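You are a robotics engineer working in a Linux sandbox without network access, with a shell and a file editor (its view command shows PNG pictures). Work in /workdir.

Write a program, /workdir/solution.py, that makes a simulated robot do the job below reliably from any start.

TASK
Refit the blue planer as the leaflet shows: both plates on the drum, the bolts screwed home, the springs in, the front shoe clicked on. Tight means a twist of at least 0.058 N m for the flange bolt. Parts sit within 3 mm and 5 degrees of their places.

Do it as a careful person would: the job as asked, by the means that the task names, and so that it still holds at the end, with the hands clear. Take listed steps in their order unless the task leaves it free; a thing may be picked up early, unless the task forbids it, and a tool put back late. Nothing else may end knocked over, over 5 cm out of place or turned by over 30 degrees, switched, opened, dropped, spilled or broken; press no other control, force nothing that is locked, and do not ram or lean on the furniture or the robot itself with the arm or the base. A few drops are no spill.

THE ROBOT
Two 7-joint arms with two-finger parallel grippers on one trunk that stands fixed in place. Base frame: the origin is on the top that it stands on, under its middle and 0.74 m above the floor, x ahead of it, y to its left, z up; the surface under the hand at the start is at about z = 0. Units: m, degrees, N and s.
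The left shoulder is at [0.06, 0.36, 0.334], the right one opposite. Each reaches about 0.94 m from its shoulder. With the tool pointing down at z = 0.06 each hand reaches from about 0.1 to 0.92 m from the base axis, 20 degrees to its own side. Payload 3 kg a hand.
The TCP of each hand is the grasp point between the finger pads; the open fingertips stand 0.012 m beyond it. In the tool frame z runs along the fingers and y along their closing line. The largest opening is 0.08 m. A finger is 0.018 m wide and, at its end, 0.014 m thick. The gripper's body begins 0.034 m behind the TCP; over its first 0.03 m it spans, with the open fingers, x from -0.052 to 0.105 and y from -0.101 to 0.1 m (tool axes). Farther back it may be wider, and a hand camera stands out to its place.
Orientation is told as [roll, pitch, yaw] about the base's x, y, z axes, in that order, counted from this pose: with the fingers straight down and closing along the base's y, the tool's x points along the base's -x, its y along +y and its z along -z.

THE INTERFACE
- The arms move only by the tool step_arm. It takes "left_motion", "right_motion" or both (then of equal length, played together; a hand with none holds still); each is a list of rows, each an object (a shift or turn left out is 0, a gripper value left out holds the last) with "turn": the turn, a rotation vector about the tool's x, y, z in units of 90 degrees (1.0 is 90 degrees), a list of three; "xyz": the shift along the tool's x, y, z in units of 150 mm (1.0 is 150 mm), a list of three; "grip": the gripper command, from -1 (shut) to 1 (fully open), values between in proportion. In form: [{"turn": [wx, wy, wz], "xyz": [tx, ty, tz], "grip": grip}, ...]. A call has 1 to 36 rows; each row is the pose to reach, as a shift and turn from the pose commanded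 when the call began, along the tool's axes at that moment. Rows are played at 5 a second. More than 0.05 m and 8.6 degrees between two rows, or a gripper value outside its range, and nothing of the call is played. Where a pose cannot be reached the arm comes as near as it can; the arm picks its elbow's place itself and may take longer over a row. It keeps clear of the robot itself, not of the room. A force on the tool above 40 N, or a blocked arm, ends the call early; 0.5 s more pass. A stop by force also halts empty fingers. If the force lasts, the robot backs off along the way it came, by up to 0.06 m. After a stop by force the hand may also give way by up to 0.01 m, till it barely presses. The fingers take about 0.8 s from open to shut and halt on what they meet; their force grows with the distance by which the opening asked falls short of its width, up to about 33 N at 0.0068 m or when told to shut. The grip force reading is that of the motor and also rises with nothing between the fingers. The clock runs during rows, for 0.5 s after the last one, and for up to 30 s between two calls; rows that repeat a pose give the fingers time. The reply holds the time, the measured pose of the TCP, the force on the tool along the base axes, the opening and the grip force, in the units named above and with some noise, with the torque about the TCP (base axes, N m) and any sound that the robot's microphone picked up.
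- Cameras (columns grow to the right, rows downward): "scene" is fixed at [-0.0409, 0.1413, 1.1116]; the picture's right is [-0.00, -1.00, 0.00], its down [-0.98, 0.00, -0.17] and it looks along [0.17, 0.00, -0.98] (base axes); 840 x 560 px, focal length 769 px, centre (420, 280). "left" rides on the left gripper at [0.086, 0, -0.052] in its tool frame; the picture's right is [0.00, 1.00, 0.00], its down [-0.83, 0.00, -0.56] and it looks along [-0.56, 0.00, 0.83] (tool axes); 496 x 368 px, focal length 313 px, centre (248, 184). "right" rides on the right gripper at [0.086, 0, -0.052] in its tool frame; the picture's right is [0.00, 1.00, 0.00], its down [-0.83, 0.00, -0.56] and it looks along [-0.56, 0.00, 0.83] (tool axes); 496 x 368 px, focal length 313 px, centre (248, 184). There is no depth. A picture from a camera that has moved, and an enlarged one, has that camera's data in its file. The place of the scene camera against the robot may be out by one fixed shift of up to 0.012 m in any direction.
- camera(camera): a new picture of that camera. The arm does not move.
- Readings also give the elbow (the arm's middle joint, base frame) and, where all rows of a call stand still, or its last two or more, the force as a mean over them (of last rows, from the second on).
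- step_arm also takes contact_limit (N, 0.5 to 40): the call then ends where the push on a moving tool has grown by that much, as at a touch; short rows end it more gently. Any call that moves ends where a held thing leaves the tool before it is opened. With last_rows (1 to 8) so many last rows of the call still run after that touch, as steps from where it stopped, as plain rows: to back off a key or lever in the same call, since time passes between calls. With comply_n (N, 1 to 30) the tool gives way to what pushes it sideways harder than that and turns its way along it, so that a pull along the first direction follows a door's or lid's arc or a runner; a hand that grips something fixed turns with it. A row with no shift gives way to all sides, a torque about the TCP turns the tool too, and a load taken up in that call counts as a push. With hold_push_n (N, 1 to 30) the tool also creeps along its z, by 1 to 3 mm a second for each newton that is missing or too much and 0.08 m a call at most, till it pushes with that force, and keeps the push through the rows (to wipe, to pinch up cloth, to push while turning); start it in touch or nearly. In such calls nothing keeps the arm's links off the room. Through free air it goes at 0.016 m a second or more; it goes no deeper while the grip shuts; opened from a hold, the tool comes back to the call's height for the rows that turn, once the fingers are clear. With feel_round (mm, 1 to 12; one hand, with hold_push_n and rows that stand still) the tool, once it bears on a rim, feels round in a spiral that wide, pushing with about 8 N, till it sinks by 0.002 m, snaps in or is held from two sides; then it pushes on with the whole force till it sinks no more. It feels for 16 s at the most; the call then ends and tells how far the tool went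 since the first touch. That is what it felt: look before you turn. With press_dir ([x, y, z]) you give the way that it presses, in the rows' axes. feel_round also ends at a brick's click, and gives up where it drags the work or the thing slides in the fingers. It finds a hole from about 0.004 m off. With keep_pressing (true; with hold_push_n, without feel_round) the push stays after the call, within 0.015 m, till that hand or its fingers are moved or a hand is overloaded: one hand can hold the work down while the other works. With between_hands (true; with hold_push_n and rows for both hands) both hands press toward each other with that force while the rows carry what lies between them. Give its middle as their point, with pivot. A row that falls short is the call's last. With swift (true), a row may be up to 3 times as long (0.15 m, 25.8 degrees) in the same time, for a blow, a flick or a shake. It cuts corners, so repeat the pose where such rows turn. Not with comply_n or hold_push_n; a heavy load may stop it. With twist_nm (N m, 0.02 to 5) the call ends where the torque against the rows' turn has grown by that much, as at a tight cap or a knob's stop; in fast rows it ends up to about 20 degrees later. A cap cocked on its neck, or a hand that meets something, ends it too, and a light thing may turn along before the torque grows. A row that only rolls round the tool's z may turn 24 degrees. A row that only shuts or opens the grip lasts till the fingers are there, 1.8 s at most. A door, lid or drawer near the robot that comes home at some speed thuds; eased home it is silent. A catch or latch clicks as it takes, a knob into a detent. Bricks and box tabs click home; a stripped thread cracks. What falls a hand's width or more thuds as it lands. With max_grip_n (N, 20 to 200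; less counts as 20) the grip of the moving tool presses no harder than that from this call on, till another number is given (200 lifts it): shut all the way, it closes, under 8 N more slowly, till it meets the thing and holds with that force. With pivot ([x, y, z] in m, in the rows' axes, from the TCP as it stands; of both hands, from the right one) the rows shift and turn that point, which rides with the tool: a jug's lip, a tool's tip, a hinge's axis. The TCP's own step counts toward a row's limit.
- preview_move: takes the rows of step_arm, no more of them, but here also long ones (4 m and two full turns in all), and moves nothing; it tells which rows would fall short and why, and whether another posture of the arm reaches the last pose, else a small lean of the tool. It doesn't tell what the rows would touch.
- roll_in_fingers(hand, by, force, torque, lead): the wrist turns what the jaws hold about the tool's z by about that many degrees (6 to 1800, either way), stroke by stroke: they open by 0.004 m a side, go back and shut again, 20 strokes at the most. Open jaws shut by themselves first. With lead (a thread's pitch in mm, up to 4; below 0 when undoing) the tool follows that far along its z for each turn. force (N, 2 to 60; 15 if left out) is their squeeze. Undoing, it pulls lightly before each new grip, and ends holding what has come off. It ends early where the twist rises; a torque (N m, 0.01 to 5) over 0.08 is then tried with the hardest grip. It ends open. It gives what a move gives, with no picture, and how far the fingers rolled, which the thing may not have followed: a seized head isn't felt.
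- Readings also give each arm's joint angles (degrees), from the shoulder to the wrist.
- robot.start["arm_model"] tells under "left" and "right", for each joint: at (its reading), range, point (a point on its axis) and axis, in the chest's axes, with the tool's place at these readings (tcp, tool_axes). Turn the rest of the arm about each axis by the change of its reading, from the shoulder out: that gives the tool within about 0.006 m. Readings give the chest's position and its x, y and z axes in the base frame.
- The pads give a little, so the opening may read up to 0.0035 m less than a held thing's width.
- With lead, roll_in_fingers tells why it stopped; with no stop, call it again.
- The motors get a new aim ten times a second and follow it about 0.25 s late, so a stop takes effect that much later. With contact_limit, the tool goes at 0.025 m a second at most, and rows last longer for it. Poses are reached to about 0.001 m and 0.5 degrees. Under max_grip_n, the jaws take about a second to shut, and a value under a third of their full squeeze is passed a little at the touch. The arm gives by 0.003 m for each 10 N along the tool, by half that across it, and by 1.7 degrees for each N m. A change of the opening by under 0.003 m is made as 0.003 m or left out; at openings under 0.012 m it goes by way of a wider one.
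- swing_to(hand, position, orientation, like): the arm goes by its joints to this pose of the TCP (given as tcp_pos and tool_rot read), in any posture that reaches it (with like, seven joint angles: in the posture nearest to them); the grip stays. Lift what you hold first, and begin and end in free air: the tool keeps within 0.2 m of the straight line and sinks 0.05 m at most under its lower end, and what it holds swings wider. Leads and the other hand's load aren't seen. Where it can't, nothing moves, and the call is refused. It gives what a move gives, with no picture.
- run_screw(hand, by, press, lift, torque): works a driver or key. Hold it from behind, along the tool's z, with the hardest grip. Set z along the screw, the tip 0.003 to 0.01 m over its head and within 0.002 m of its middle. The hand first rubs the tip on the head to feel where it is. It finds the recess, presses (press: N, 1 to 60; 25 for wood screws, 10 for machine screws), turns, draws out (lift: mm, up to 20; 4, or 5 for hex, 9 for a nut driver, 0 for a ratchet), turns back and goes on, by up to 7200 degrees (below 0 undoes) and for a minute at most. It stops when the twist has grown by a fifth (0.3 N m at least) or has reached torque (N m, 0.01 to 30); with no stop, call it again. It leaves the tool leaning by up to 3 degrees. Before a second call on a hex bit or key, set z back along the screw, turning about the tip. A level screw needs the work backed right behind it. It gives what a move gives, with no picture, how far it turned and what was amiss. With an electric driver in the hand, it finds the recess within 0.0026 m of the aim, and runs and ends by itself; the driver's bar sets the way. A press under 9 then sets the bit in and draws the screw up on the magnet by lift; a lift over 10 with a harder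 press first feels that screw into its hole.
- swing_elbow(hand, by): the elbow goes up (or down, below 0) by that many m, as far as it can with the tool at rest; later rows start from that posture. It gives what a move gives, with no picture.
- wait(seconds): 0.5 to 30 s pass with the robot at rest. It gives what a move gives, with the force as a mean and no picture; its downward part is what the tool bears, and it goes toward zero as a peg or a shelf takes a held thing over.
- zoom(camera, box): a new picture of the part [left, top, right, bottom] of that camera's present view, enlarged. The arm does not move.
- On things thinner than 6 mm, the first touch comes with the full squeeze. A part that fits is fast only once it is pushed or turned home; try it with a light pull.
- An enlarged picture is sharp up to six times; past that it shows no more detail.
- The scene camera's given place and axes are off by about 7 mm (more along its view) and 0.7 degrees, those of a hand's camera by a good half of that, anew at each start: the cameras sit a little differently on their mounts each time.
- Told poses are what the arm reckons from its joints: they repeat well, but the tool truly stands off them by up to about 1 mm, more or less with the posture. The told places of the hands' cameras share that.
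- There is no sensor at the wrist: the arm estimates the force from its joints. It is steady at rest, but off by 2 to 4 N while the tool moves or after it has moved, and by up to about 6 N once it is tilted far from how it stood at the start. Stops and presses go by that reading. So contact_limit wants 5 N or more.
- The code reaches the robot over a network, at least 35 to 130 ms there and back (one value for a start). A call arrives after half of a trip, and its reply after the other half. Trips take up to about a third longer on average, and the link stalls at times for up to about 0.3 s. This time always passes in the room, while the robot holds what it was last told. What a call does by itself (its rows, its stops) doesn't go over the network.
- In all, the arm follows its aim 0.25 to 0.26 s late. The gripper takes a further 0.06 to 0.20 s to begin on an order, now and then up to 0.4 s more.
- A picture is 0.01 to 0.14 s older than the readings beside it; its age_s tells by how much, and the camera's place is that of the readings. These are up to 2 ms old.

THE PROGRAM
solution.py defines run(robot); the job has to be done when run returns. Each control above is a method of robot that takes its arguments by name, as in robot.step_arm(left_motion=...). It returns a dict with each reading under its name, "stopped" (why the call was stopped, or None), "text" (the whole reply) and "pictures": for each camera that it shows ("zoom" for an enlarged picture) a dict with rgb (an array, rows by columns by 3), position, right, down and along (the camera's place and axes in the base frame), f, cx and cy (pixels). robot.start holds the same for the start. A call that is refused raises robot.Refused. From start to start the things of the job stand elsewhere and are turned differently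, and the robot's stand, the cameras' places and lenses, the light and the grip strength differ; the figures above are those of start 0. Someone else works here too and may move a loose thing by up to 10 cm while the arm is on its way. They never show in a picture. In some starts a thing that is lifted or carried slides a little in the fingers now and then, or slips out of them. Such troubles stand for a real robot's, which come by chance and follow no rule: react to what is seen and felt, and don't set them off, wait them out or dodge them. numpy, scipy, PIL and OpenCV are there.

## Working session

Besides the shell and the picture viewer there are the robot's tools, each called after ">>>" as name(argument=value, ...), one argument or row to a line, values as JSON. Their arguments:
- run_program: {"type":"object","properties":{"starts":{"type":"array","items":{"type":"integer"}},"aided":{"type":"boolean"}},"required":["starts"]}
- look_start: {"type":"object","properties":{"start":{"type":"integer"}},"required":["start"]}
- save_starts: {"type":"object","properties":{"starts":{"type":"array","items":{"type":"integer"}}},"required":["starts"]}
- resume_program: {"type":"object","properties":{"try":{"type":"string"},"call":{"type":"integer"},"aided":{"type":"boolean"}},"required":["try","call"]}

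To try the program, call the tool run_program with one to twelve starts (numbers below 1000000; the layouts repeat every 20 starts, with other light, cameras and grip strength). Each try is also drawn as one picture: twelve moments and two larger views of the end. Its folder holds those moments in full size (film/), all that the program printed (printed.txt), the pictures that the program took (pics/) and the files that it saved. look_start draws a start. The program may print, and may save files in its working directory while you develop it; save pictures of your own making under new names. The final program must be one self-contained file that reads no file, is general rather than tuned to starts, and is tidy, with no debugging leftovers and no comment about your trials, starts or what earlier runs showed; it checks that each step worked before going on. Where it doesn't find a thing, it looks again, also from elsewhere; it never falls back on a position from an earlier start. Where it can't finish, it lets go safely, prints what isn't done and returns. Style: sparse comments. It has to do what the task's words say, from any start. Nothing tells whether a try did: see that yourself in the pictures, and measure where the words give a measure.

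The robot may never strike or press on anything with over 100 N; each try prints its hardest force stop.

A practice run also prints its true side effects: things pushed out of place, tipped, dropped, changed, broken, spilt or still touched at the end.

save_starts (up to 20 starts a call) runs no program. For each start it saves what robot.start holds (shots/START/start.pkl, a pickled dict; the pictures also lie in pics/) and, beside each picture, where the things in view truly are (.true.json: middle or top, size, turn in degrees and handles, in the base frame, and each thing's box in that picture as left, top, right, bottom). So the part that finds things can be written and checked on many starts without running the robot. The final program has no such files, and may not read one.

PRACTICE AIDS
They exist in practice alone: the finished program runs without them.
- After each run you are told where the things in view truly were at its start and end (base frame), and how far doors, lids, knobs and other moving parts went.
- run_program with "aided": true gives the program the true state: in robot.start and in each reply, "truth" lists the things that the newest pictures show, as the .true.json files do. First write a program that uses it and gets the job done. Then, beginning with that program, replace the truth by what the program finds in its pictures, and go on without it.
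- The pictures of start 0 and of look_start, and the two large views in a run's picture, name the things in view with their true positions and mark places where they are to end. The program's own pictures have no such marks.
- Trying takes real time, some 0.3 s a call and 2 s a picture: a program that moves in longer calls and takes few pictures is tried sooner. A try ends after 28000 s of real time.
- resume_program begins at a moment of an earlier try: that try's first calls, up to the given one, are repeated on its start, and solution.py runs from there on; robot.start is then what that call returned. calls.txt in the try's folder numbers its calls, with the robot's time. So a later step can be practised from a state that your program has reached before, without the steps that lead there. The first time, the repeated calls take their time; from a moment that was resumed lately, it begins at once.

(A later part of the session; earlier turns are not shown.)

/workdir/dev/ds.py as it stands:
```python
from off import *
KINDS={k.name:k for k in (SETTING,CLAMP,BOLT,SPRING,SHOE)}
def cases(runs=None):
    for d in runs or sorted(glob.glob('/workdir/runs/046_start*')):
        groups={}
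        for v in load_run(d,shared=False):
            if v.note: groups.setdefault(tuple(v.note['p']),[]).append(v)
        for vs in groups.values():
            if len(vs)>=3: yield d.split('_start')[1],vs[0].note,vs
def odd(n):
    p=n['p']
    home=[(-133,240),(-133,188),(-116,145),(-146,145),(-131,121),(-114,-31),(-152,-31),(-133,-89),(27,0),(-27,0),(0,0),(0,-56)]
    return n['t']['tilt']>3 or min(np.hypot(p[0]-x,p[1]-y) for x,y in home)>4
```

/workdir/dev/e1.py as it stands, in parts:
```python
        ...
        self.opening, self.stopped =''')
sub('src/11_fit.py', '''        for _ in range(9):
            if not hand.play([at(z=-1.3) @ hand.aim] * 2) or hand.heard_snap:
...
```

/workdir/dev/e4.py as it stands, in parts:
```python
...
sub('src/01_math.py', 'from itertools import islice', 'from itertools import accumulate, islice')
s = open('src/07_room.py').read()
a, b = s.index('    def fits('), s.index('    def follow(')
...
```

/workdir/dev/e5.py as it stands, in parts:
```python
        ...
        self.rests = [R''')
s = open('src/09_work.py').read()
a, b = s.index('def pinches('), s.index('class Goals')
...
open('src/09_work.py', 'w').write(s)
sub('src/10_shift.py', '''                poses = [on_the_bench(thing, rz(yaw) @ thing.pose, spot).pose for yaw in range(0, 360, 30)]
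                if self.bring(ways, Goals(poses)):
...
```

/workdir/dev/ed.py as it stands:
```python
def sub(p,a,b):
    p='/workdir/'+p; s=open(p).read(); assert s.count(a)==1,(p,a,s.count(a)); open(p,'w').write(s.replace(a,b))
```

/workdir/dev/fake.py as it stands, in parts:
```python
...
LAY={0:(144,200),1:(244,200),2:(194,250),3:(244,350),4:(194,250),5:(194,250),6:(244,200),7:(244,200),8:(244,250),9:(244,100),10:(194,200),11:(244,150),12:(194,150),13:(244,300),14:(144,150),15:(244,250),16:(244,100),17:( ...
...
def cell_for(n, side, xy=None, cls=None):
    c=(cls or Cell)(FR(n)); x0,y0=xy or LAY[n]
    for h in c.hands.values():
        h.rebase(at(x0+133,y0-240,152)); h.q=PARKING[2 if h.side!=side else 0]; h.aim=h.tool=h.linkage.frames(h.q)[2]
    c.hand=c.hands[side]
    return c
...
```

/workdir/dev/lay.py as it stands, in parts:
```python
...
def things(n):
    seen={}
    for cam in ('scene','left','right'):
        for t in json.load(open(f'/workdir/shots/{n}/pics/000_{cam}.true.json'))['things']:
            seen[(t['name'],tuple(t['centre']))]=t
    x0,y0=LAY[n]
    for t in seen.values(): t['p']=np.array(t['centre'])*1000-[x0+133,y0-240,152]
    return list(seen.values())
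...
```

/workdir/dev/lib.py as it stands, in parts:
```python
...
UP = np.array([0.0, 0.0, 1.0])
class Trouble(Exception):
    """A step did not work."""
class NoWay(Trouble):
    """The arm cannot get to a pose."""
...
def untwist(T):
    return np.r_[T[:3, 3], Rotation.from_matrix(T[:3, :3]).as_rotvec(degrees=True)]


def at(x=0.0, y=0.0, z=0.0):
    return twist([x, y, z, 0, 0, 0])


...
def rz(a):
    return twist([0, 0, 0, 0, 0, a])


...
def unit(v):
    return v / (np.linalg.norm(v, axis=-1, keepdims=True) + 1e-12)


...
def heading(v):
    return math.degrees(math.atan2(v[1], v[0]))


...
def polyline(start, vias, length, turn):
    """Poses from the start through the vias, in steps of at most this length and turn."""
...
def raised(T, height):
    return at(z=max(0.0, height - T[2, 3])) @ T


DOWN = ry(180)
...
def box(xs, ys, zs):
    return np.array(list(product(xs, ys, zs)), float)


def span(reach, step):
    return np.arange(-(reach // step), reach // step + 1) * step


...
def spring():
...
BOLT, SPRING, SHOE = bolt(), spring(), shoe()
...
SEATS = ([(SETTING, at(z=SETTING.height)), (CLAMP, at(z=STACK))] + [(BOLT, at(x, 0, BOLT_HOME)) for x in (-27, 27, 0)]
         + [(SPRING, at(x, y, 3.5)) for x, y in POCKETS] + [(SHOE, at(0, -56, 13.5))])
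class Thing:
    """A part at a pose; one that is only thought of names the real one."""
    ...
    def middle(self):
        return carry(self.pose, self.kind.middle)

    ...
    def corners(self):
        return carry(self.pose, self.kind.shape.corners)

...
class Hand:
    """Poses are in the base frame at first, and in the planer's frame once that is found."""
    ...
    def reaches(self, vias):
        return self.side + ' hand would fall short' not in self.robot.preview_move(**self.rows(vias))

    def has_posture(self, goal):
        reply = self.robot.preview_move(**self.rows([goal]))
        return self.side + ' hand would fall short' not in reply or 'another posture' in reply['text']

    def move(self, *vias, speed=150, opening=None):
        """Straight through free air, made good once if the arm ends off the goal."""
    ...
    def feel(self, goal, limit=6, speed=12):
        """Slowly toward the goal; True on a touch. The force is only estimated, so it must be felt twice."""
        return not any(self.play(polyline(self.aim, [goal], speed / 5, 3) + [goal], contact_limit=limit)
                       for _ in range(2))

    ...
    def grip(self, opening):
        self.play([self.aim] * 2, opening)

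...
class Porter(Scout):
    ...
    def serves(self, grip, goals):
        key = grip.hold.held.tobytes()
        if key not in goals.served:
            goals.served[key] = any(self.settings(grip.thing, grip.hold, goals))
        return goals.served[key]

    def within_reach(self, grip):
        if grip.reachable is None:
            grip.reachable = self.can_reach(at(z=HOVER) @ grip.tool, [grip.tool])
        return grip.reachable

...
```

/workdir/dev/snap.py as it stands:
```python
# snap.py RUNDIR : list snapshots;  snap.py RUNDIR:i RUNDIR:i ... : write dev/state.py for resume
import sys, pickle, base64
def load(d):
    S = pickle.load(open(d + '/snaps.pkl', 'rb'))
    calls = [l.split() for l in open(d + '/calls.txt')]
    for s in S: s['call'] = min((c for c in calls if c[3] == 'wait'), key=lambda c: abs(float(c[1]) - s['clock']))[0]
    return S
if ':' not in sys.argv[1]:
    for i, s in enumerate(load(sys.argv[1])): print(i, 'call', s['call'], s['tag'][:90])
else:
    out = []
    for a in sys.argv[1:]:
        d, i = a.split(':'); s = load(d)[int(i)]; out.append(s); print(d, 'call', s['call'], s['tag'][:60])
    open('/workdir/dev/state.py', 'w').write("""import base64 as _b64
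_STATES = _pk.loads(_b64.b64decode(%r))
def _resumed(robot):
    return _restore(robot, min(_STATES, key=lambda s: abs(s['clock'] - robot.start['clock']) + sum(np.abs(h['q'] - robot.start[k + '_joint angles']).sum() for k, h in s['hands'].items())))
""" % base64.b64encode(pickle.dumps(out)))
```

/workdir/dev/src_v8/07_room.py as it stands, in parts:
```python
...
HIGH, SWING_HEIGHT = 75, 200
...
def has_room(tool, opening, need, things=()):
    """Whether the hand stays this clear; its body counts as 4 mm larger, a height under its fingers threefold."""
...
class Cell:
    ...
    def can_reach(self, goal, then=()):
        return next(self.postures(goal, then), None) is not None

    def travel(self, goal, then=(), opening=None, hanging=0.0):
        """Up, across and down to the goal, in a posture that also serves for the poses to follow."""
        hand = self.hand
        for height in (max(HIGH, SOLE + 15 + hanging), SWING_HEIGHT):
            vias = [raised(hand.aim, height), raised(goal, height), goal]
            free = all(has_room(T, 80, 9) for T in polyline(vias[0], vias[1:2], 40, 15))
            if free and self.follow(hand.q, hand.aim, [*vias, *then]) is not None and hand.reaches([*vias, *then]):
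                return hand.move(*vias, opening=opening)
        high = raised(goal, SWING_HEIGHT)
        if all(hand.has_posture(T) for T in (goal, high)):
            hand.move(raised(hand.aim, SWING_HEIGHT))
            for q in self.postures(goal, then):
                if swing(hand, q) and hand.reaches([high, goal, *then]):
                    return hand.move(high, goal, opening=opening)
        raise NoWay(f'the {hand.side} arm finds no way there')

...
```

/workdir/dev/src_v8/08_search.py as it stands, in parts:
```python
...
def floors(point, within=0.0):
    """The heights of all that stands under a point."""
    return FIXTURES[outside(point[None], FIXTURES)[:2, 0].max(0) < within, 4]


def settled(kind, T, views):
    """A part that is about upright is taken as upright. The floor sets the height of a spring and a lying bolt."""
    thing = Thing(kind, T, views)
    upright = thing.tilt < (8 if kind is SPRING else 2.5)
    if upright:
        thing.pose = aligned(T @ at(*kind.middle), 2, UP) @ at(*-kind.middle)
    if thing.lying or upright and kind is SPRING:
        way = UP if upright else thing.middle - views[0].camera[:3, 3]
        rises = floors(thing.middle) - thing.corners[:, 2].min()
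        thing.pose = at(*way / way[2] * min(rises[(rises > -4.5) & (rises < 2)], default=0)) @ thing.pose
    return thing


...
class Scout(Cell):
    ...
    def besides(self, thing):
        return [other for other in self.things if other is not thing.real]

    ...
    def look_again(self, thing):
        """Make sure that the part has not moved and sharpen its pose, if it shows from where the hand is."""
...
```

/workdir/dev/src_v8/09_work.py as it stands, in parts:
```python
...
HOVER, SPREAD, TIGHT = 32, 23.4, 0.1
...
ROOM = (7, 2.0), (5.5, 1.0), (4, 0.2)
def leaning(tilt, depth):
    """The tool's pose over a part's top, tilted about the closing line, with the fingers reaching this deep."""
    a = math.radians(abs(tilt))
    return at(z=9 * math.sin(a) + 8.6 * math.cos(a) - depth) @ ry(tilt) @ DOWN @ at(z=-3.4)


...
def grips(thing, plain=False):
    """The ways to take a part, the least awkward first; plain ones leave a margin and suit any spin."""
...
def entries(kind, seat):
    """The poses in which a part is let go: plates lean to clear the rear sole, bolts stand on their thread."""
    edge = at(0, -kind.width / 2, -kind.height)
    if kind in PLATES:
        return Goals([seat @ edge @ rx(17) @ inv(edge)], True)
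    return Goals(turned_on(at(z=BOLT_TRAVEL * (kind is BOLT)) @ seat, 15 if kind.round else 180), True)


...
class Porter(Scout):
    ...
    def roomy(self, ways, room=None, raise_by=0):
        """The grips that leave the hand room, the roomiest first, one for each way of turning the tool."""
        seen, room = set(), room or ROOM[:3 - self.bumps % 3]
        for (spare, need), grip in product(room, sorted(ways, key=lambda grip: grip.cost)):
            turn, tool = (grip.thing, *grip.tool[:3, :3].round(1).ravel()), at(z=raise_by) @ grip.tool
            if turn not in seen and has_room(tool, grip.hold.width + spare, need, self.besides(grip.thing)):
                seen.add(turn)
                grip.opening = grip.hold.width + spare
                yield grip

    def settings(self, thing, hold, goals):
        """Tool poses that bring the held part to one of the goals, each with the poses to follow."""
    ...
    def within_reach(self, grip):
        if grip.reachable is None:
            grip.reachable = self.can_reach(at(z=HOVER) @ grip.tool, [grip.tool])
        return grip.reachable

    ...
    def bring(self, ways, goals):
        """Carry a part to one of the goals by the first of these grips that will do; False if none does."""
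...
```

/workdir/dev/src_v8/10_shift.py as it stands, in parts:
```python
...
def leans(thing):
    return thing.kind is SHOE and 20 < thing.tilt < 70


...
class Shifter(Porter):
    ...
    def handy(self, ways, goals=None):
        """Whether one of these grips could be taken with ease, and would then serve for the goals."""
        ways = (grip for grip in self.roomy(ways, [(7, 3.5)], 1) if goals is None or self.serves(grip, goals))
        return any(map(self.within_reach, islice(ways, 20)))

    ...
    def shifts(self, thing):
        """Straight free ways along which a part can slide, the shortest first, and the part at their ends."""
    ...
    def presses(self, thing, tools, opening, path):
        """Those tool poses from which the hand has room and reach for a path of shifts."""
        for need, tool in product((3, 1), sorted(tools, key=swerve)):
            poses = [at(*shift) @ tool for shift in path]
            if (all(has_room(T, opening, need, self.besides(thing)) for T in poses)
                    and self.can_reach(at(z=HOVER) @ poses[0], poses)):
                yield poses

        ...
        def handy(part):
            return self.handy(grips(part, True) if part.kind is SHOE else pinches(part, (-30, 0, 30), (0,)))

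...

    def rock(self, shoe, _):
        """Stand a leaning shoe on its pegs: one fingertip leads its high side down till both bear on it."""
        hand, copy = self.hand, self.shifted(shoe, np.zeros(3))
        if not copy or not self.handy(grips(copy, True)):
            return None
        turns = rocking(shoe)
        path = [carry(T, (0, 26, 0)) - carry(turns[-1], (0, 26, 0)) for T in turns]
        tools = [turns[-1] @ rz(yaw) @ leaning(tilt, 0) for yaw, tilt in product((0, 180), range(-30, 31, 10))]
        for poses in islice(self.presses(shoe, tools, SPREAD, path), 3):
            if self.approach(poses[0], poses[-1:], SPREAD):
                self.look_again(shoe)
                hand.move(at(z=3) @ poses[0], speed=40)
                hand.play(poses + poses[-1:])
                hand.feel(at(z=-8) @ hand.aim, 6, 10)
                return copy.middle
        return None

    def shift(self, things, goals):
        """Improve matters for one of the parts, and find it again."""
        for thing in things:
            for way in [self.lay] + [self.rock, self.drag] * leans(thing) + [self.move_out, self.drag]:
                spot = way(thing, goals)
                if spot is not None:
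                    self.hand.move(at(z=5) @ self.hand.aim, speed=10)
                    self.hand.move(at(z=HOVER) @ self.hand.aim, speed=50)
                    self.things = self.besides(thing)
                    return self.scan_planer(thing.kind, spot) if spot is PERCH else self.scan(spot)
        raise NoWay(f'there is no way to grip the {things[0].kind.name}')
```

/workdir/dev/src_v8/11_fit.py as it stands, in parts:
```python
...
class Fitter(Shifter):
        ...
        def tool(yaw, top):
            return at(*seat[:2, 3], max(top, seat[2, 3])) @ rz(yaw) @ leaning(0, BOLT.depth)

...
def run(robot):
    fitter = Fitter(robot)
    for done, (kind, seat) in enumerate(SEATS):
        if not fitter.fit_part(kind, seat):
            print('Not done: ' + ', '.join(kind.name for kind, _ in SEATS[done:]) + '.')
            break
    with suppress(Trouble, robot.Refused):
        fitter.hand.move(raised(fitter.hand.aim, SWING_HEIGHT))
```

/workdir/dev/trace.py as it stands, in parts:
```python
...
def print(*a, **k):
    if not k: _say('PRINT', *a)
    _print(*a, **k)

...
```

```bash
cd /workdir/dev && cat t6.py | cut -c1-240; python3 snap.py ../runs/058_start37; python3 snap.py ../runs/058_start40; awk '$1>940 && $1<1200' ../runs/053_start17/trace.txt | cut -c1-200 | grep -v swing
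```

```text
# offline planning on the drop dataset: t6.py [kind] 
from fake import *
from ds import cases, odd, KINDS
def on_the_bench(t, T, p): return resting(t, T, np.r_[p[:2], SOLE if p[2] > 0.1 else BENCH])
import sys
SETTLE = []; RNG = np.random.default_rng(1)
class Done(Exception): pass
def simulate(c, thing, seat, log):
    """plan step by step, applying each planned move to the model"""
    kind = thing.kind
    for step in range(6):
        goals = entries(kind, seat); t0 = time.time(); got = {}
        def approach(tool, then, opening):
            f = sys._getframe(1); globals()['SPOT'] = f.f_back.f_locals.get('spot'); got.update(stack=f.f_back.f_code.co_name, name=f.f_code.co_name, tool=tool, loc=dict(f.f_locals)); raise Done
        c.approach = approach
        try: c.bring(c.roomy(grips(thing)), goals); c.shift([thing], goals)
        except NoWay: log.append('NOWAY[%.0f]' % (time.time() - t0)); return False
        except Done: pass
        L, lean = got['loc'], angle(got['tool'][:3, 2], -UP) * np.sign(got['tool'][2, 0])
        if got['name'] == 'bring':
            tool, _ = next(c.settings(thing, L['grip'].hold, L['goals']))
            part = Thing(kind, tool @ L['grip'].hold.held)
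            txt = '%+.0f>%+.0f' % (lean, angle(tool[:3, 2], -UP) * np.sign(tool[2, 0]))
            if L['goals'].seated: log.append('seat %s o%.1f[%.0f]' % (txt, L['grip'].opening - L['grip'].hold.width, time.time() - t0)); return True
            rest = next((r for r, ts in STANDS[kind].items() if any(abs(abs(t) - part.tilt) < 1 for t in ts)), part.tilt * (kind not in PLATES))
            if kind is SHOE and rest == part.tilt and 65 < rest < 115: rest = 180
            z = part.pose[:3, 2]; yaw = heading(z) if 1 < part.tilt < 179 and kind not in PLATES else heading(part.pose[:3, 0])
            if kind is BOLT: rest = {69: RNG.choice([67, 68]), 108: RNG.choice([102, 109])}.get(rest, rest)
            new = Thing(kind, on_the_bench(thing, rz(yaw + RNG.normal() * 4 * kind.round) @ ry(rest) @ rz(RNG.uniform(0, 60) * kind.round), part.middle).pose)
            if not kind.round and SETTLE: new = Thing(kind, SETTLE[0](kind, at(z=1) @ part.pose, []))
            c.visited += [SPOT] * (SPOT is not None)
            log.append('%s %s t%d@%d,%d[%.0f]' % ('lay' if got['stack'] == 'lay' else 'out w%.0f' % L['grip'].hold.width, txt, part.tilt, *part.middle[:2], time.time() - t0) + '>%d' % new.tilt)
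        else:
            new = Thing(kind, (L['copy'] if 'copy' in L else c.shifted(thing, L['shift'])).pose); log.append('%s %s[%.0f]' % (got['name'], L.get('shift', np.zeros(3))[:2], time.time() - t0))
        c.things = [t for t in c.things if t is not thing] + [new]; thing = new
    return False
def put(kind, tilt, yaw, xy):
    t = Thing(kind, rz(yaw) @ (rx(42) if tilt == 42 else ry(tilt)))
    p = np.array([*xy, 0.])
    t.pose = at(*(p - t.middle)[:2], floors(p).max() - t.corners[:, 2].min()) @ t.pose
    return t
def trial(n, kind, tilt, yaw, xy):
    k = [i for i, (q, s) in enumerate(SEATS) if q is kind][-1]
    for side in (['left', 'right'] if kind in (SPRING, SHOE) else ['right', 'left']):
        c = cell_for(n, side, cls=Fitter); c.unseen = np.zeros((0, 3)); thing = put(kind, tilt, yaw, xy)
        c.things = [thing] + [Thing(q, s) for q, s in SEATS[:k]] + [Thing(SHOE, at(-133, -89, -111.2))] * (kind is not SHOE and xy != (-130, -57))
        log = []; ok = simulate(c, thing, SEATS[k][1], log)
        print('%2d %-6s t%3d y%4d %-12s %-5s' % (n, kind.name[-6:], tilt, yaw, xy, side), ' | '.join(log), flush=True)
        if ok: return True
if __name__ == '__main__':
    rng = np.random.default_rng(int(sys.argv[2]) if len(sys.argv) > 2 else 0)
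    T = dict(bolt=[(BOLT, t, xy) for t, xy in ((180, (-184, 80)), (180, (-119, 64)), (102, (-107, 15)), (180, (-140, 15)), (180, (-225, 149)), (67, (56, -169)), (102, (-96, 92)), (102, (-130, 60)), (102, (-190, 150)), (67, (-120, 170)))],
             spring=[(SPRING, t, xy) for t, xy in ((90, (-72, -47)), (90, (-195, -17)), (90, (-18, -297)), (90, (148, -60)), (90, (221, -214)), (90, (-112, 56)), (0, (-78, -45)), (0, (-67, -41)), (90, (-37, -259)), (0, (-130, -57)), (90, (-
             other=[(SHOE, 180, (-119, -182)), (SHOE, 180, (-30, -170)), (SHOE, 56, (-119, -182)), (SHOE, 42, (-119, -182)), (SETTING, 0, (-18, 54)), (CLAMP, 0, (-135, 50)), (SETTING, 0, (-190, 200)), (CLAMP, 0, (-20, 100))])
    for kind, tilt, xy in T[sys.argv[1]]:
        trial(int(rng.integers(20)), kind, tilt, int(rng.integers(360)) if xy != (-130, -57) else 0, xy)
0 call 22 fetch (setting plate, [0.  0.  2.3 0.  0.  0. ])
1 call 98 fetch (clamp plate, [0.  0.  5.8 0.  0.  0. ])
2 call 123 fetch (bolt, [-27.    0.   12.8   0.    0.    0. ])
3 call 150 screw (bolt@[-27.    0.4   8.5] yaw 33 tilt 0 , [-27.    0.   12.8   0.    0.    0. ])
4 call 220 fetch (bolt, [27.   0.  12.8  0.   0.   0. ])
5 call 250 screw (bolt@[26.9  0.1  8.5] yaw 34 tilt 0 , [27.   0.  12.8  0.   0.   0. ])
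6 call 320 fetch (bolt, [ 0.   0.  12.8  0.   0.   0. ])
7 call 345 screw (bolt@[-0.   0.5  8.6] yaw 29 tilt 0 , [ 0.   0.  12.8  0.   0.   0. ])
8 call 436 fetch (spring, [-22.  -56.    3.5   0.    0.    0. ])
9 call 499 fetch (spring, [ 22.  -56.    3.5   0.    0.    0. ])
10 call 509 fetch (spring, [ 22.  -56.    3.5   0.    0.    0. ])
11 call 563 fetch (front shoe, [  0.  -56.   13.5   0.    0.    0. ])
12 call 605 fetch (front shoe, [  0.  -56.   13.5   0.    0.    0. ])
13 call 746 fetch (front shoe, [  0.  -56.   13.5   0.    0.    0. ])
14 call 754 fetch (front shoe, [  0.  -56.   13.5   0.    0.    0. ])
15 call 762 fetch (front shoe, [  0.  -56.   13.5   0.    0.    0. ])
16 call 770 fetch (front shoe, [  0.  -56.   13.5   0.    0.    0. ])
17 call 778 fetch (front shoe, [  0.  -56.   13.5   0.    0.    0. ])
18 call 786 fetch (front shoe, [  0.  -56.   13.5   0.    0.    0. ])
19 call 794 fetch (front shoe, [  0.  -56.   13.5   0.    0.    0. ])
20 call 802 fetch (front shoe, [  0.  -56.   13.5   0.    0.    0. ])
21 call 810 fetch (front shoe, [  0.  -56.   13.5   0.    0.    0. ])
22 call 818 fetch (front shoe, [  0.  -56.   13.5   0.    0.    0. ])
23 call 826 fetch (front shoe, [  0.  -56.   13.5   0.    0.    0. ])
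24 call 834 fetch (front shoe, [  0.  -56.   13.5   0.    0.    0. ])
25 call 842 fetch (front shoe, [  0.  -56.   13.5   0.    0.    0. ])
0 call 21 fetch (setting plate, [0.  0.  2.3 0.  0.  0. ])
1 call 99 fetch (clamp plate, [0.  0.  5.8 0.  0.  0. ])
2 call 124 fetch (bolt, [-27.    0.   12.8   0.    0.    0. ])
3 call 149 screw (bolt@[-26.8   0.2   8.1] yaw 29 tilt 0 , [-27.    0.   12.8   0.    0.    0. ])
4 call 219 fetch (bolt, [27.   0.  12.8  0.   0.   0. ])
5 call 244 screw (bolt@[27.1 -0.1  8.2] yaw 33 tilt 0 , [27.   0.  12.8  0.   0.   0. ])
6 call 314 fetch (bolt, [ 0.   0.  12.8  0.   0.   0. ])
7 call 411 screw (bolt@[-0.1 -0.1  8.7] yaw 30 tilt 0 , [ 0.   0.  12.8  0.   0.   0. ])
8 call 503 fetch (spring, [-22.  -56.    3.5   0.    0.    0. ])
9 call 561 fetch (spring, [ 22.  -56.    3.5   0.    0.    0. ])
10 call 625 fetch (spring, [ 22.  -56.    3.5   0.    0.    0. ])
11 call 664 fetch (spring, [ 22.  -56.    3.5   0.    0.    0. ])
12 call 728 fetch (spring, [ 22.  -56.    3.5   0.    0.    0. ])
  942    stop: row 7 (left hand): touche now lies on the row  at [ 22.35 -56.56   9.94] F [0.7 0.6 0.1] o 12.2
  944    stop: row 4 (left hand): touche now lies on the row  at [ 22.45 -56.46   9.94] F [-1.   0.6  0.3] o 12.2
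  947 insert  -> None  [1s] 
  951 inspect  -> spring@[ 22.7 -57.6  -3.5] yaw 179 tilt 0 err [-0.2 -1.   1.6] tilt 0 [2.23] [1s] 
  951 bring_out (left) -> None  [0s] 
  953 lay  -> None  [0s] 
  958 scan ([  20. -250. -152.]) -> None  [0s] 
  970 scan ([ 160. -180. -152.]) -> None  [0s] 
  976 scan ([ 160.  -40. -152.]) -> None  [0s] 
  976 move_out  -> None  [5s] 
  989 look_again (front shoe@[-135.2 -152.9 -135.5] yaw 158 tilt 0 err [-1.3 -0.2 -0.3] tilt 0) -> None [1.39, 1.4] [0s] 
  992    stop: row 4 (left hand): touche now lies on the row  at [-138.02 -151.   -106.63] F [-1.4  1.3  0.2] o 23.1
  994    stop: row 4 (left hand): touche now lies on the row  at [-138.22 -151.   -106.63] F [-0.5  0.2  0.3] o 23.1
  997    stop: row 13 (left hand): passed its limit at 40 N (the readings are from after the stop)e is now the measured one  at [-119.5  -164.97 -106.54] F [-1.   1.6 -0.3] o 23.1
  997 drag  -> [ -87.2 -188.9 -135.5]  [5s] 
 1007    preview 3 [ -84.11 -185.45  -49.69] left hand would fall short: row 3 (row 3: the arm would meet the robot's body; short by 0.005 m and 0.0 degrees; no clear posture reaches the last pose fro
 1007    preview 3 [ -84.11 -185.45  -49.69] left hand would fall short: row 3 (row 3: the arm would meet the robot's body; short by 0.006 m and 0.0 degrees; no clear posture reaches the last pose fro
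 1010    preview 2 [ -84.11 -185.45  -49.69] left hand would fall short: row 2 (row 2: the arm would meet the robot's body; short by 0.008 m and 0.0 degrees; no clear posture reaches the last pose fro
 1011    preview 2 [ -84.11 -185.45  -49.69] left hand would fall short: row 2 (row 2: the arm would meet the robot's body; short by 0.008 m and 0.0 degrees; no clear posture reaches the last pose fro
 1021 examine  -> front shoe@[-118.3 -166.5 -135.8] yaw 158 tilt 0 err [-1.4 -0.7 -0.5] tilt 0 [0.27, 0.19, 1.49] [8s] 
 1021 scan ([ -87.2 -188.9 -135.5]) -> None  [8s] 
 1021 lay  -> None  [0s] 
 1021 move_out  -> None  [3s] 
 1021    preview 6 [ -94.31 -190.45 -107.3 ] left hand would fall short: row 3, 4, 5, 6 (row 3: the arm would meet the robot's body; short by 0.039 m and 0.0 degrees; another posture of the arm reache
 1021    preview 6 [ -94.31 -190.45 -107.3 ] left hand would fall short: row 3, 4, 5, 6 (row 3: the arm would meet the robot's body; short by 0.039 m and 0.0 degrees; another posture of the arm reache
 1038 look_again (front shoe@[-118.5 -166.4 -135.5] yaw 158 tilt 0 err [-1.5 -0.7 -0.2] tilt 0) -> None [1.33, 1.44] [1s] 
 1042    stop: row 4 (left hand): touche now lies on the row  at [-121.08 -164.16 -106.51] F [-0.4  1.6  0. ] o 23.1
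 1043    stop: row 3 (left hand): touche now lies on the row  at [-121.08 -164.06 -106.51] F [-0.3  1.2  0.3] o 23.1
 1048 drag  -> [ -94.5 -190.4 -135.5]  [3s] 
 1064 examine  -> front shoe@[ -92.9 -192.9 -135.7] yaw 158 tilt 0 err [-1.  -0.2 -0.4] tilt 0 [0.24, 0.21, 1.34] [9s] 
 1064 scan ([ -94.5 -190.4 -135.5]) -> None  [9s] 
 1064    preview 4 [ -91.81 -193.34 -110.82] left hand would fall short: row 3, 4 (row 3: the arm would meet the robot's body; short by 0.044 m and 0.0 degrees; no clear posture reaches the last pose 
 1064    preview 4 [ -91.81 -193.34 -110.82] left hand would fall short: row 3, 4 (row 3: the arm would meet the robot's body; short by 0.044 m and 0.0 degrees; no clear posture reaches the last pose 
 1064    preview 4 [ -91.31 -193.54 -110.29] left hand would fall short: row 3, 4 (row 3: the arm would meet the robot's body; short by 0.039 m and 0.0 degrees; no clear posture reaches the last pose 
 1064    preview 4 [ -91.31 -193.54 -110.29] left hand would fall short: row 3, 4 (row 3: the arm would meet the robot's body; short by 0.039 m and 0.0 degrees; no clear posture reaches the last pose 
 1080    preview 3 [ -91.31 -193.54 -110.29] left hand would fall short: row 2, 3 (row 2: the arm would meet the robot's body; short by 0.039 m and 0.0 degrees; no clear posture reaches the last pose 
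 1082    preview 3 [ -91.31 -193.54 -110.29] left hand would fall short: row 2, 3 (row 2: the arm would meet the robot's body; short by 0.041 m and 0.0 degrees; no clear posture reaches the last pose 
 1091 look_again (front shoe@[ -92.9 -192.7 -135.6] yaw 158 tilt 0 err [-1.   0.  -0.3] tilt 0) -> None [1.5, 1.39] [1s] 
 1097 pick (grip front shoe@[ -92.9 -192.7 -135.6] yaw 158 tilt 0 err [ -1.    0.1 -32.3] tilt 0 tool [ -90.9 -193.7 -110.2    7.6   39.5  -21. ] w 58 o 65.0) -> None  [1s] 
 1101 in_hand  -> [ -4.   -0.    8.2   0.3 -39.5  -0.2]  [0s] slid [ 0.   0.  -0.1  0.3  0.5 -0.1]
 1106    stop: row 15 (left hand): touche now lies on the ro  at [  1.85 -56.01  26.52] F [-0.2  0.8 -2.6] o 57.5
 1107    stop: row 4 (left hand): touche now lies on the row  at [  2.15 -56.11  23.02] F [-0.9  1.  -1.5] o 57.5
 1110 insert  -> None  [0s] 
 1114 inspect  -> front shoe@[  0.2 -56.   -2.5] yaw 0 tilt 0 err [-0.7 -0.3 -0.4] tilt 0 [1.4] [1s] 
 1120    stop: row 5 (left hand): touche now lies on the row  at [  0.33 -56.56  26.44] F [-0.8  1.8  1.3] o 11.7
 1122    stop: row 3 (left hand): touche now lies on the row  at [  0.33 -56.16  26.64] F [-0.6  1.3  1.3] o 12.0
 1130    stop: None ['heard: snap'] at [  0.33 -56.06  25.24] F [-0.41  1.68 17.1 ] o 12.0
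 1131 click ([  0.  -56.   13.5   0.    0.    0. ]) -> True  [0s] 
 1136 inspect  -> front shoe@[  0.1 -55.7  -3.5] yaw 0 tilt 0 err [-0.8 -0.  -0.3] tilt 0 [1.41] [1s] 
```

```bash
cd /workdir && for d in $(ls -d runs/05[568]_start* | sort -V); do echo "== $d"; grep -E "look_again \((spring|front)|(drag|rock|lay|move_out)  -> \[|examine  -> (spring|front)|PRINT" $d/trace.txt | sed -E 's/ +/ /g; s/\[ /[/g; s/ \]/]/g; s/\) -> None.*//; s/\[[0-9]+s\]//' | awk '/look_again/{last=$0; next} /(drag|rock|lay|move_out) ->/{print last; print; nxt=1; next} /examine/{if(nxt) print; nxt=0; next} {print}' | cut -c1-120 | head -30; done 2>/dev/null | awk '/^==/{h=$0; next} {if(h) print h; h=""; print}' | head -130
```

```text
== runs/055_start20
 321 PRINT Setback: row 3 steps farther than a row can; nothing moved.
 870 PRINT Setback: the fingers met something on their way to the bolt.
 929 PRINT Setback: the fingers met something on their way to the bolt.

 1019 lay -> [160. -110. -152.]  

 1069 lay -> [0. 130. 13.3]  
 1416 examine -> front shoe@[-137.8 -160.2 -138.2] yaw 6 tilt 42 [0.37, 1.29, 1.29]  
 1513 look_again (spring@[-129.6 -60.9 -137.5] yaw 113 tilt 0 
 1524 drag -> [-174.6 -60.9 -137.5]  
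 1538 examine -> spring@[-152.4 -60.1 -143.7] yaw -97 tilt 77 [0.58, 0.85, 0.57]  
 1577 look_again (spring@[-152.5 -60.1 -144.3] yaw -92 tilt 83 
 1585 drag -> [-177.5 -60.1 -144.3]  
 1607 examine -> spring@[-174.7 -60.3 -143.1] yaw 104 tilt 60 [1.43, 0.7, 1.64]  
 1653 look_again (spring@[-174.2 -60.6 -143.1] yaw 105 tilt 60 
 1681 move_out -> [20. -250. -152.]  
 1915 examine -> spring@[22. -245.1 -145.] yaw -18 tilt 89 [1.72, 0.71, 1.79]  
 1940 look_again (spring@[21.5 -246.1 -145.] yaw -18 tilt 90 
 1962 lay -> [0. 130. 13.3]  
 2010 look_again (front shoe@[-137.4 -160.2 -138.2] yaw 6 tilt 41 
 2018 drag -> [-137.4 -172.2 -138.2]  
 2042 examine -> front shoe@[-136.8 -174.6 -138.2] yaw 7 tilt 42 [0.22, 1.25, 1.25]  
 2061 look_again (front shoe@[-136.6 -174.6 -138.2] yaw 7 tilt 42 
 2070 rock -> [-138.1 -163.7 -135.5]  
 2092 examine -> front shoe@[-137.6 -163.7 -135.9] yaw 6 tilt 0 [0.15, 0.37, 1.42]  
== runs/055_start25
 1258 look_again (front shoe@[-147.5 -127.8 -133.5] yaw -15 tilt 51 
 1269 drag -> [-147.5 -175.8 -133.5]  
 1284 examine -> front shoe@[-147.4 -170. -138.2] yaw -13 tilt 42 [0.19, 1.35, 1.35]  
 1299 look_again (front shoe@[-147.6 -170.1 -138.3] yaw -13 tilt 42 
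 1308 rock -> [-144.9 -159.3 -135.5]  
 1324 examine -> front shoe@[-144.8 -159.4 -135.6] yaw 167 tilt 0 [0.27, 0.16, 1.4]  
== runs/055_start26
 764 PRINT Setback: the right arm was stopped: stopped in row 10 (right hand): the held thing left the tool; the command
 1239 PRINT Setback: no bolt was found.

 1391 move_out -> [-260. -40. -152.]  
 1442 PRINT Setback: the left arm was stopped: stopped in row 2 (left hand): the arm was blocked (arm near the robot's b
 1481 examine -> spring@[-113.1 -31.2 -137.5] yaw 122 tilt 0 [1.84]  

 1563 lay -> [0. 130. 13.3]  
 1922 examine -> front shoe@[-125.7 -144.6 -132.9] yaw 91 tilt 8 [0.29, 1.49, 1.49]  
 1979 look_again (spring@[-126.6 -60.9 -137.5] yaw 117 tilt 0 
 1990 drag -> [-176.6 -60.9 -137.5]  
 2014 examine -> spring@[-176.6 -60. -144.6] yaw 144 tilt 93 [1.78, 0.68, 1.77]  
 2042 look_again (spring@[-177. -60. -144.7] yaw 117 tilt 93 
 2071 lay -> [0. 130. 13.3]  
== runs/055_start27
 1177 look_again (spring@[-127. -60.1 -137.5] yaw 120 tilt 0 
 1188 drag -> [-177. -60.1 -137.5]  
 1209 examine -> spring@[-152.6 -61.3 -137.2] yaw -179 tilt 11 [1.21, 0.88, 1.67]  
 1267 look_again (front shoe@[-137.9 -162.8 -138.1] yaw 3 tilt 42 
 1274 drag -> [-137.9 -174.8 -138.1]  
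 1288 examine -> front shoe@[-138.1 -170.6 -138.1] yaw 1 tilt 42 [0.18, 1.37, 1.37]  
 1299 look_again (front shoe@[-138.2 -170.6 -138.2] yaw 1 tilt 42 
 1307 rock -> [-138.3 -159.6 -135.5]  
 1320 examine -> front shoe@[-138.6 -159.3 -135.9] yaw 1 tilt 0 [0.26, 0.27, 1.41]  
== runs/055_start28
 1255 look_again (front shoe@[-124.9 -152.6 -137.9] yaw 9 tilt 42 
 1263 drag -> [-124.9 -176.6 -137.9]  
 1279 examine -> front shoe@[-123.6 -179.3 -138.3] yaw 11 tilt 42 [0.22, 1.47, 1.47]  
 1294 look_again (front shoe@[-123.7 -179.4 -138.1] yaw 11 tilt 42 
 1303 rock -> [-125.7 -168.6 -135.5]  
 1316 examine -> front shoe@[-126.1 -167.8 -135.6] yaw 12 tilt 0 [0.21, 0.3, 1.45]  
 1336 PRINT Setback: the left arm was stopped: stopped in row 7 (left hand): the held thing left the tool; the commanded
== runs/056_start30
 207 PRINT Setback: the right arm was stopped: stopped in row 16 (right hand): the held thing left the tool; the command
 248 PRINT Setback: the clamp plate is no longer where it was.

 734 move_out -> [160. -110. -152.]  
== runs/056_start32
 1327 look_again (spring@[-105.4 -55.2 -137.5] yaw 119 tilt 0 
 1340 drag -> [-175.4 -55.2 -137.5]  
 1358 examine -> spring@[-151.1 -56.8 -136.4] yaw -61 tilt 14 [1.55, 1.12, 2.03]  
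 1416 look_again (front shoe@[-134. -146.8 -133.8] yaw -74 tilt 42 
 1425 drag -> [-110. -170.8 -133.8]  
 1443 examine -> front shoe@[-136.6 -164.3 -138.1] yaw -70 tilt 42 [0.2, 1.28, 1.28]  
 1464 look_again (front shoe@[-136.5 -164.2 -138.5] yaw -70 tilt 41 
 1474 drag -> [-100.5 -176.2 -138.5]  
 1491 examine -> front shoe@[-120.9 -177.3 -136.4] yaw 110 tilt 40 [0.16, 1.36, 1.36]  
 1519 look_again (front shoe@[-120.7 -177.4 -137.2] yaw 110 tilt 40 
 1527 drag -> [-84.7 -165.4 -137.2]  
 1554 examine -> front shoe@[-82.5 -167. -138.1] yaw 110 tilt 41 [0.41, 1.18, 0.16]  
 1633 look_again (front shoe@[-82.4 -167.3 -137.9] yaw 110 tilt 41 
 1640 drag -> [-82.4 -179.3 -137.9]  
 1665 examine -> front shoe@[-76.2 -179.9 -138.4] yaw 110 tilt 41 [0.21, 1.26, 1.26]  
 1740 look_again (front shoe@[-76. -180.1 -138.5] yaw 110 tilt 41 
 1748 drag -> [-64. -180.1 -138.5]  
 1772 examine -> front shoe@[-62. -180.6 -138.5] yaw 110 tilt 41 [0.37, 1.18, 0.39]  
 1815 look_again (front shoe@[-62.1 -180.5 -138.1] yaw 110 tilt 41 
 1824 rock -> [-72.2 -184.4 -135.5]  
 1846 examine -> front shoe@[-72.4 -184.7 -135.4] yaw 111 tilt 0 [0.22, 0.16, 1.48]  
== runs/056_start34
 205 PRINT The clamp plate is not on its seat.
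 616 PRINT Setback: no clamp plate was found.
 1203 PRINT Setback: no clamp plate was found.
 1210 PRINT Setback: the left arm was stopped: stopped (left hand): the force on the tool passed its limit at 40 N (the 
 1214 PRINT Setback: the left arm was stopped: stopped (left hand): the force on the tool passed its limit at 48 N (the 
 1219 PRINT Setback: the left arm was stopped: stopped (left hand): the force on the tool passed its limit at 40 N (the 
 1224 PRINT Setback: the left arm was stopped: stopped (left hand): the force on the tool passed its limit at 40 N (the 
 1229 PRINT Setback: the left arm was stopped: stopped (left hand): the force on the tool passed its limit at 40 N (the 
 1234 PRINT Setback: the left arm was stopped: stopped (left hand): the force on the tool passed its limit at 40 N (the 
 1236 PRINT Not done: clamp plate, bolt, bolt, bolt, spring, spring, front shoe.
== runs/056_start36
 1334 look_again (front shoe@[-135.7 -146.1 -133.9] yaw 43 tilt 51 
 1343 drag -> [-147.7 -170.1 -133.9]  
 1367 examine -> front shoe@[-144.1 -170.3 -138.1] yaw 45 tilt 42 [0.32, 1.19, 0.54]  
 1405 look_again (front shoe@[-144.1 -170.3 -137.9] yaw 45 tilt 42 
 1413 rock -> [-151.8 -162.5 -135.5]  
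 1437 examine -> front shoe@[-152. -162.7 -135.5] yaw 45 tilt 0 [0.26, 0.4, 1.31]  
== runs/058_start37
 1422 PRINT Setback: the spring is no longer where it was.
 1588 look_again (front shoe@[-134.9 -153. -135.7] yaw 158 tilt 0 
 1596 drag -> [-122.9 -177. -135.7]  
 1618 examine -> front shoe@[-125.7 -174.7 -136.1] yaw 158 tilt 0 [0.25, 0.26, 1.41]  
 1660 PRINT Setback: the fingers met something on their way to the front shoe.
 1711 look_again (front shoe@[-120.3 -168.8 -136.2] yaw 158 tilt 39 
 1717 drag -> [-108.3 -168.8 -136.2]  
 1734 examine -> front shoe@[-104.7 -167.5 -136.7] yaw 160 tilt 32 [0.22, 1.31, 1.31]  
 1771 look_again (front shoe@[-104.5 -167.4 -136.9] yaw 160 tilt 32 
 1778 drag -> [-116.5 -167.4 -136.9]  
 1796 examine -> front shoe@[-113.5 -160.4 -137.7] yaw 156 tilt 32 [0.26, 1.35, 1.35]  
 1825 look_again (front shoe@[-113.4 -160.3 -137.6] yaw 156 tilt 32 
 1832 drag -> [-113.4 -172.3 -137.6]  
 1851 examine -> front shoe@[-109.9 -159.7 -137.6] yaw 157 tilt 32 [0.21, 1.31, 1.31]  
 1884 look_again (front shoe@[-109.5 -159.8 -137.6] yaw 157 tilt 32 
 1891 drag -> [-109.5 -171.8 -137.6]  
 1909 examine -> front shoe@[-104.7 -158.6 -137.5] yaw 158 tilt 32 [0.23, 1.31, 1.31]  
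 1985 look_again (front shoe@[-104.5 -158.8 -137.4] yaw 158 tilt 32 
```

```bash
cd /workdir && cat dev/ed.py && PYTHONPATH=dev python3 - <<'EOF'
from ed import sub
sub('src/08_search.py', '''        rises = floors(thing.middle) - thing.corners[:, 2].min()
        thing.pose = at(*way / way[2] * min(rises[(rises > -4.5) & (rises < 2)], default=0)) @ thing.pose
''', '''        rises = floors(thing.middle, -1.5 * thing.lying) - thing.corners[:, 2].min()
        rise = max(rises[abs(rises) < 4.5], default=0) if thing.lying else min(rises[abs(rises + 1.2) < 3.2], default=0)
        thing.pose = at(*way / way[2] * rise) @ thing.pose
''')
sub('src/07_room.py', '''        if all(hand.has_posture(T) for T in (goal, high)):
            hand.move(raised(hand.aim, SWING_HEIGHT))
''', '''        if all(hand.has_posture(T) for T in (goal, *then[-1:], high)):
            self.rise()
''')
sub('src/07_room.py', '''                    hand.move(raised(hand.aim, SWING_HEIGHT))
                if not all''', '''                    self.rise()
                if not all''')
sub('src/07_room.py', '''    def travel(self, goal''', '''    def rise(self):
        """Draw the hand up to where the arm can swing, with a step aside if the other arm is in the way."""
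        hand = self.hand
        for step in sorted(box(span(60, 30), span(60, 30), (0,)), key=np.linalg.norm):
            vias = [at(*step) @ T for T in (hand.aim, raised(hand.aim, SWING_HEIGHT))]
            way = polyline(hand.aim, vias, 15, 15) if step.any() else ()
            if all(has_room(T, hand.opening, 2, self.things) for T in way) and hand.reaches(vias):
                return hand.move(*vias)
        raise NoWay(f'the {hand.side} arm cannot be drawn up')

    def travel(self, goal''')
sub('src/11_fit.py', '''        fitter.hand.move(raised(fitter.hand.aim, SWING_HEIGHT))''', '''        fitter.rise()''')
sub('src/09_work.py', '''            grip.reachable = self.can_reach(at(z=HOVER) @ grip.tool, [grip.tool])
''', '''            grip.reachable = self.can_reach(at(z=HOVER) @ grip.tool, [grip.tool]) and self.hand.has_posture(grip.tool)
''')
sub('src/09_work.py', '''            turn, tool = (grip.thing, *grip.tool[:3, :3].round(1).ravel()), at(z=raise_by) @ grip.tool
            if turn not in seen and has_room(tool, grip.hold.width + spare, need, self.besides(grip.thing)):
                seen.add(turn)
                grip.opening = grip.hold.width + spare
                yield grip
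''', '''            turn, tool = (grip.thing, *grip.tool[:3, :3].round(1).ravel()), at(z=raise_by) @ grip.tool
            width, others = grip.hold.width, self.besides(grip.thing)
            if turn not in seen and has_room(tool, width + spare, need, others):
                seen.add(turn)
                grip.opening = width + next(s for s, _ in ROOM if s == spare or has_room(tool, width + s, need, others))
                yield grip
''')
sub('src/10_shift.py', '''    def rock(self, shoe, _):''', '''    def push(self, spring, goals):
        """Push a standing spring along its floor with the side of the fingers, which lean over it and reach low."""
        hand = self.hand
        ends = ((shift, copy) for shift, copy in self.shifts(spring) if copy.middle[2] > spring.middle[2] - 3)
        for shift in islice((shift for shift, copy in islice(ends, 120) if self.handy(grips(copy, True), goals)), 12):
            behind, way = at(*spring.middle + 8.5 * UP) @ rz(heading(shift)) @ at(-19), shift + 2.5 * unit(shift)
            for depth in (12, 8, 5):
                tools = [behind @ at(y=aside) @ leaning(tilt, depth) @ rz(spin)
                         for tilt, aside, spin in product((0, 10, 20, 30), (0, 4, -4, 8, -8), (0, 180))]
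                for poses in islice(self.presses(spring, tools, 0, np.linspace(0, way, 4)), 3):
                    if self.approach(poses[0], poses[1:], 0):
                        self.look_again(spring)
                        if hand.feel(poses[0], 6, 15):
                            raise Trouble('the fingers met something on their way to the spring')
                        hand.move(poses[-1], at(*shift) @ poses[0], speed=12)
                        return spring.middle + shift
        return None

    def rock(self, shoe, _):''')
sub('src/10_shift.py', '''            for way in [self.lay] + [self.rock, self.drag] * leans(thing) + [self.move_out, self.drag]:
''', '''            gentle = {SPRING: [self.push] * (thing.tilt < 20),
                      SHOE: [self.rock] * leans(thing) + [self.drag] * (thing.tilt < 70)}.get(thing.kind, [])
            for way in [self.lay, *gentle, self.move_out, self.drag]:
''')
EOF
dev/build.sh && cat > dev/t39.py <<'EOF'
# offline: push plans for gap springs
from fake import *
import sys
Hand.has_posture = lambda self, T: True
class Done(Exception): pass
def plan(n, xy, layout=None, others=()):
    c = cell_for(n, 'left', layout, cls=Fitter); c.unseen = np.zeros((0, 3))
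    thing = Thing(SPRING, at(*xy, -129)); c.things = [thing] + [Thing(q, s) for q, s in SEATS[:5]] + list(others)
    goals = entries(SPRING, SEATS[6][1]); log = []
    for step in range(3):
        got = {}; t0 = time.time()
        def approach(tool, then, opening):
            f = sys._getframe(1); got.update(name=f.f_code.co_name, stack=f.f_back.f_code.co_name, tool=tool, loc=dict(f.f_locals)); raise Done
        c.approach = approach
        try: c.bring(c.roomy(grips(thing)), goals); c.shift([thing], goals)
        except NoWay: log.append('NOWAY'); break
        except Done: pass
        L = got['loc']; tl = untwist(got['tool'] @ DOWN).round(0)
        if got['name'] == 'push':
            log.append('push %s d%d tool %s [%.0f]' % (L['shift'][:2], L['depth'], tl, time.time() - t0))
            new = Thing(SPRING, at(*L['shift']) @ thing.pose); c.things[0] = thing = new
        else:
            log.append('%s/%s %s o%s [%.0f]' % (got['name'], got['stack'], tl[3:], L['grip'].opening if 'grip' in L else L.get('shift'), time.time() - t0)); break
    print(layout or LAY[n], xy, ' | '.join(log), flush=True)
if __name__ == '__main__':
    for n, xy in ((0, (-130, -61)), (3, (-109, -55)), (6, (-127, -61)), (12, (-106, -55)), (13, (-111, -53)), (18, (-133, -62)), (0, (-106, -55)), (14, (-130, -61)), (14, (-106, -61)), (14, (-145, -61)), (9, (-106, -61)), (2, (-118, -58))):
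        plan(n, xy)
EOF
cd dev && OMP_NUM_THREADS=1 OPENBLAS_NUM_THREADS=1 python3 t39.py
```

```text
def sub(p,a,b):
    p='/workdir/'+p; s=open(p).read(); assert s.count(a)==1,(p,a,s.count(a)); open(p,'w').write(s.replace(a,b))
built
(144, 200) (-130, -61) drag/shift [ 0. -0.  0.] o[-45.   0.   0.] [43]
(244, 350) (-109, -55) bring/plan [  38.    6. -113.] o19.5 [5]
(244, 200) (-127, -61) drag/shift [ 0. -0.  0.] o[-50.   0.   0.] [41]
(194, 150) (-106, -55) drag/shift [ -3. -20. -15.] o[-70.   0.   0.] [45]
(244, 300) (-111, -53) bring/plan [  38.    6. -113.] o19.5 [3]
(244, 300) (-133, -62) drag/shift [ 0. -0.  0.] o[-40.   0.   0.] [42]
(144, 200) (-106, -55) drag/shift [ 0. -0.  0.] o[-70.   0.   0.] [40]
(144, 150) (-130, -61) drag/shift [ 0. -0.  0.] o[-45.   0.   0.] [40]
(144, 150) (-106, -61) NOWAY
(144, 150) (-145, -61) drag/shift [ 0. -0.  0.] o[-30.   0.   0.] [37]
(244, 100) (-106, -61) drag/shift [  0. -20.   0.] o[-70.   0.   0.] [38]
(194, 250) (-118, -58) drag/shift [  1. -10.  15.] o[-55.   0.   0.] [33]
```

```bash
cd /workdir/dev && cat > t40.py <<'EOF'
from fake import *
Hand.has_posture = lambda self, T: True
for n in (0, 6):
    c = cell_for(n, 'left', None, cls=Fitter); c.unseen = np.zeros((0, 3))
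    goals = entries(SPRING, SEATS[6][1])
    for y in (-61, -58, -55, -53):
        row = []
        for x in (-140, -145, -150, -155, -160, -164):
            thing = Thing(SPRING, at(x, y, -129)); c.things = [thing] + [Thing(q, s) for q, s in SEATS[:5]]
            t0 = time.time()
            a = c.handy(grips(thing, True), goals); t1 = time.time()
            g = next((g for g in c.roomy(grips(thing), ROOM[:1]) if c.serves(g, goals) and c.within_reach(g)), None)
            row.append('%d %d %s (%.1f %.1f)' % (x, a, g and untwist(g.tool @ DOWN)[3:].round(), t1 - t0, time.time() - t1))
        print(n, y, ' | '.join(row), flush=True)
EOF
OMP_NUM_THREADS=1 OPENBLAS_NUM_THREADS=1 python3 t40.py
```

```text
0 -61 -140 0 None (0.4 1.0) | -145 0 None (0.3 1.2) | -150 0 None (0.6 1.8) | -155 0 None (0.6 1.4) | -160 0 None (0.4 1.4) | -164 1 [ -4.  -5. 105.] (0.3 0.2)
0 -58 -140 0 None (0.4 1.2) | -145 0 None (0.4 1.5) | -150 0 None (0.6 1.8) | -155 0 [-9. -9. 90.] (0.6 0.5) | -160 0 [-5. -5. 90.] (0.6 0.2) | -164 1 [ 0. -0. 90.] (0.1 0.1)
0 -55 -140 0 None (0.4 1.1) | -145 0 None (0.3 1.1) | -150 0 None (0.4 1.8) | -155 1 [-9. -9. 90.] (0.1 0.4) | -160 1 [-5. -5. 90.] (0.1 0.2) | -164 1 [ 0. -0. 90.] (0.1 0.2)
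0 -53 -140 0 None (0.6 1.7) | -145 0 None (0.6 1.8) | -150 0 [  3. -25.  76.] (0.6 1.1) | -155 1 [-9. -9. 90.] (0.1 0.4) | -160 1 [-5. -5. 90.] (0.1 0.2) | -164 1 [ 0. -0. 90.] (0.1 0.1)
6 -61 -140 0 None (0.6 1.8) | -145 0 None (0.6 1.8) | -150 0 None (0.6 1.8) | -155 0 None (0.6 1.9) | -160 0 [ 23.   9. -72.] (0.6 1.6) | -164 1 [  5.  -3. -60.] (0.3 0.2)
6 -58 -140 0 None (0.4 1.7) | -145 0 None (0.6 1.8) | -150 0 None (0.5 1.6) | -155 0 [-9. -9. 90.] (0.5 0.4) | -160 0 [-5. -5. 90.] (0.5 0.2) | -164 1 [ 0. -0. 90.] (0.1 0.1)
6 -55 -140 0 None (0.5 1.4) | -145 0 None (0.5 1.4) | -150 0 None (0.5 1.5) | -155 1 [-9. -9. 90.] (0.1 0.3) | -160 1 [-5. -5. 90.] (0.1 0.2) | -164 1 [ 0. -0. 90.] (0.1 0.1)
6 -53 -140 0 None (0.5 1.6) | -145 0 [ 10. -33.  76.] (0.5 1.4) | -150 0 [  3. -25.  76.] (0.4 0.9) | -155 1 [-9. -9. 90.] (0.1 0.3) | -160 1 [-5. -5. 90.] (0.1 0.2) | -164 1 [ 0. -0. 90.] (0.1 0.1)
```

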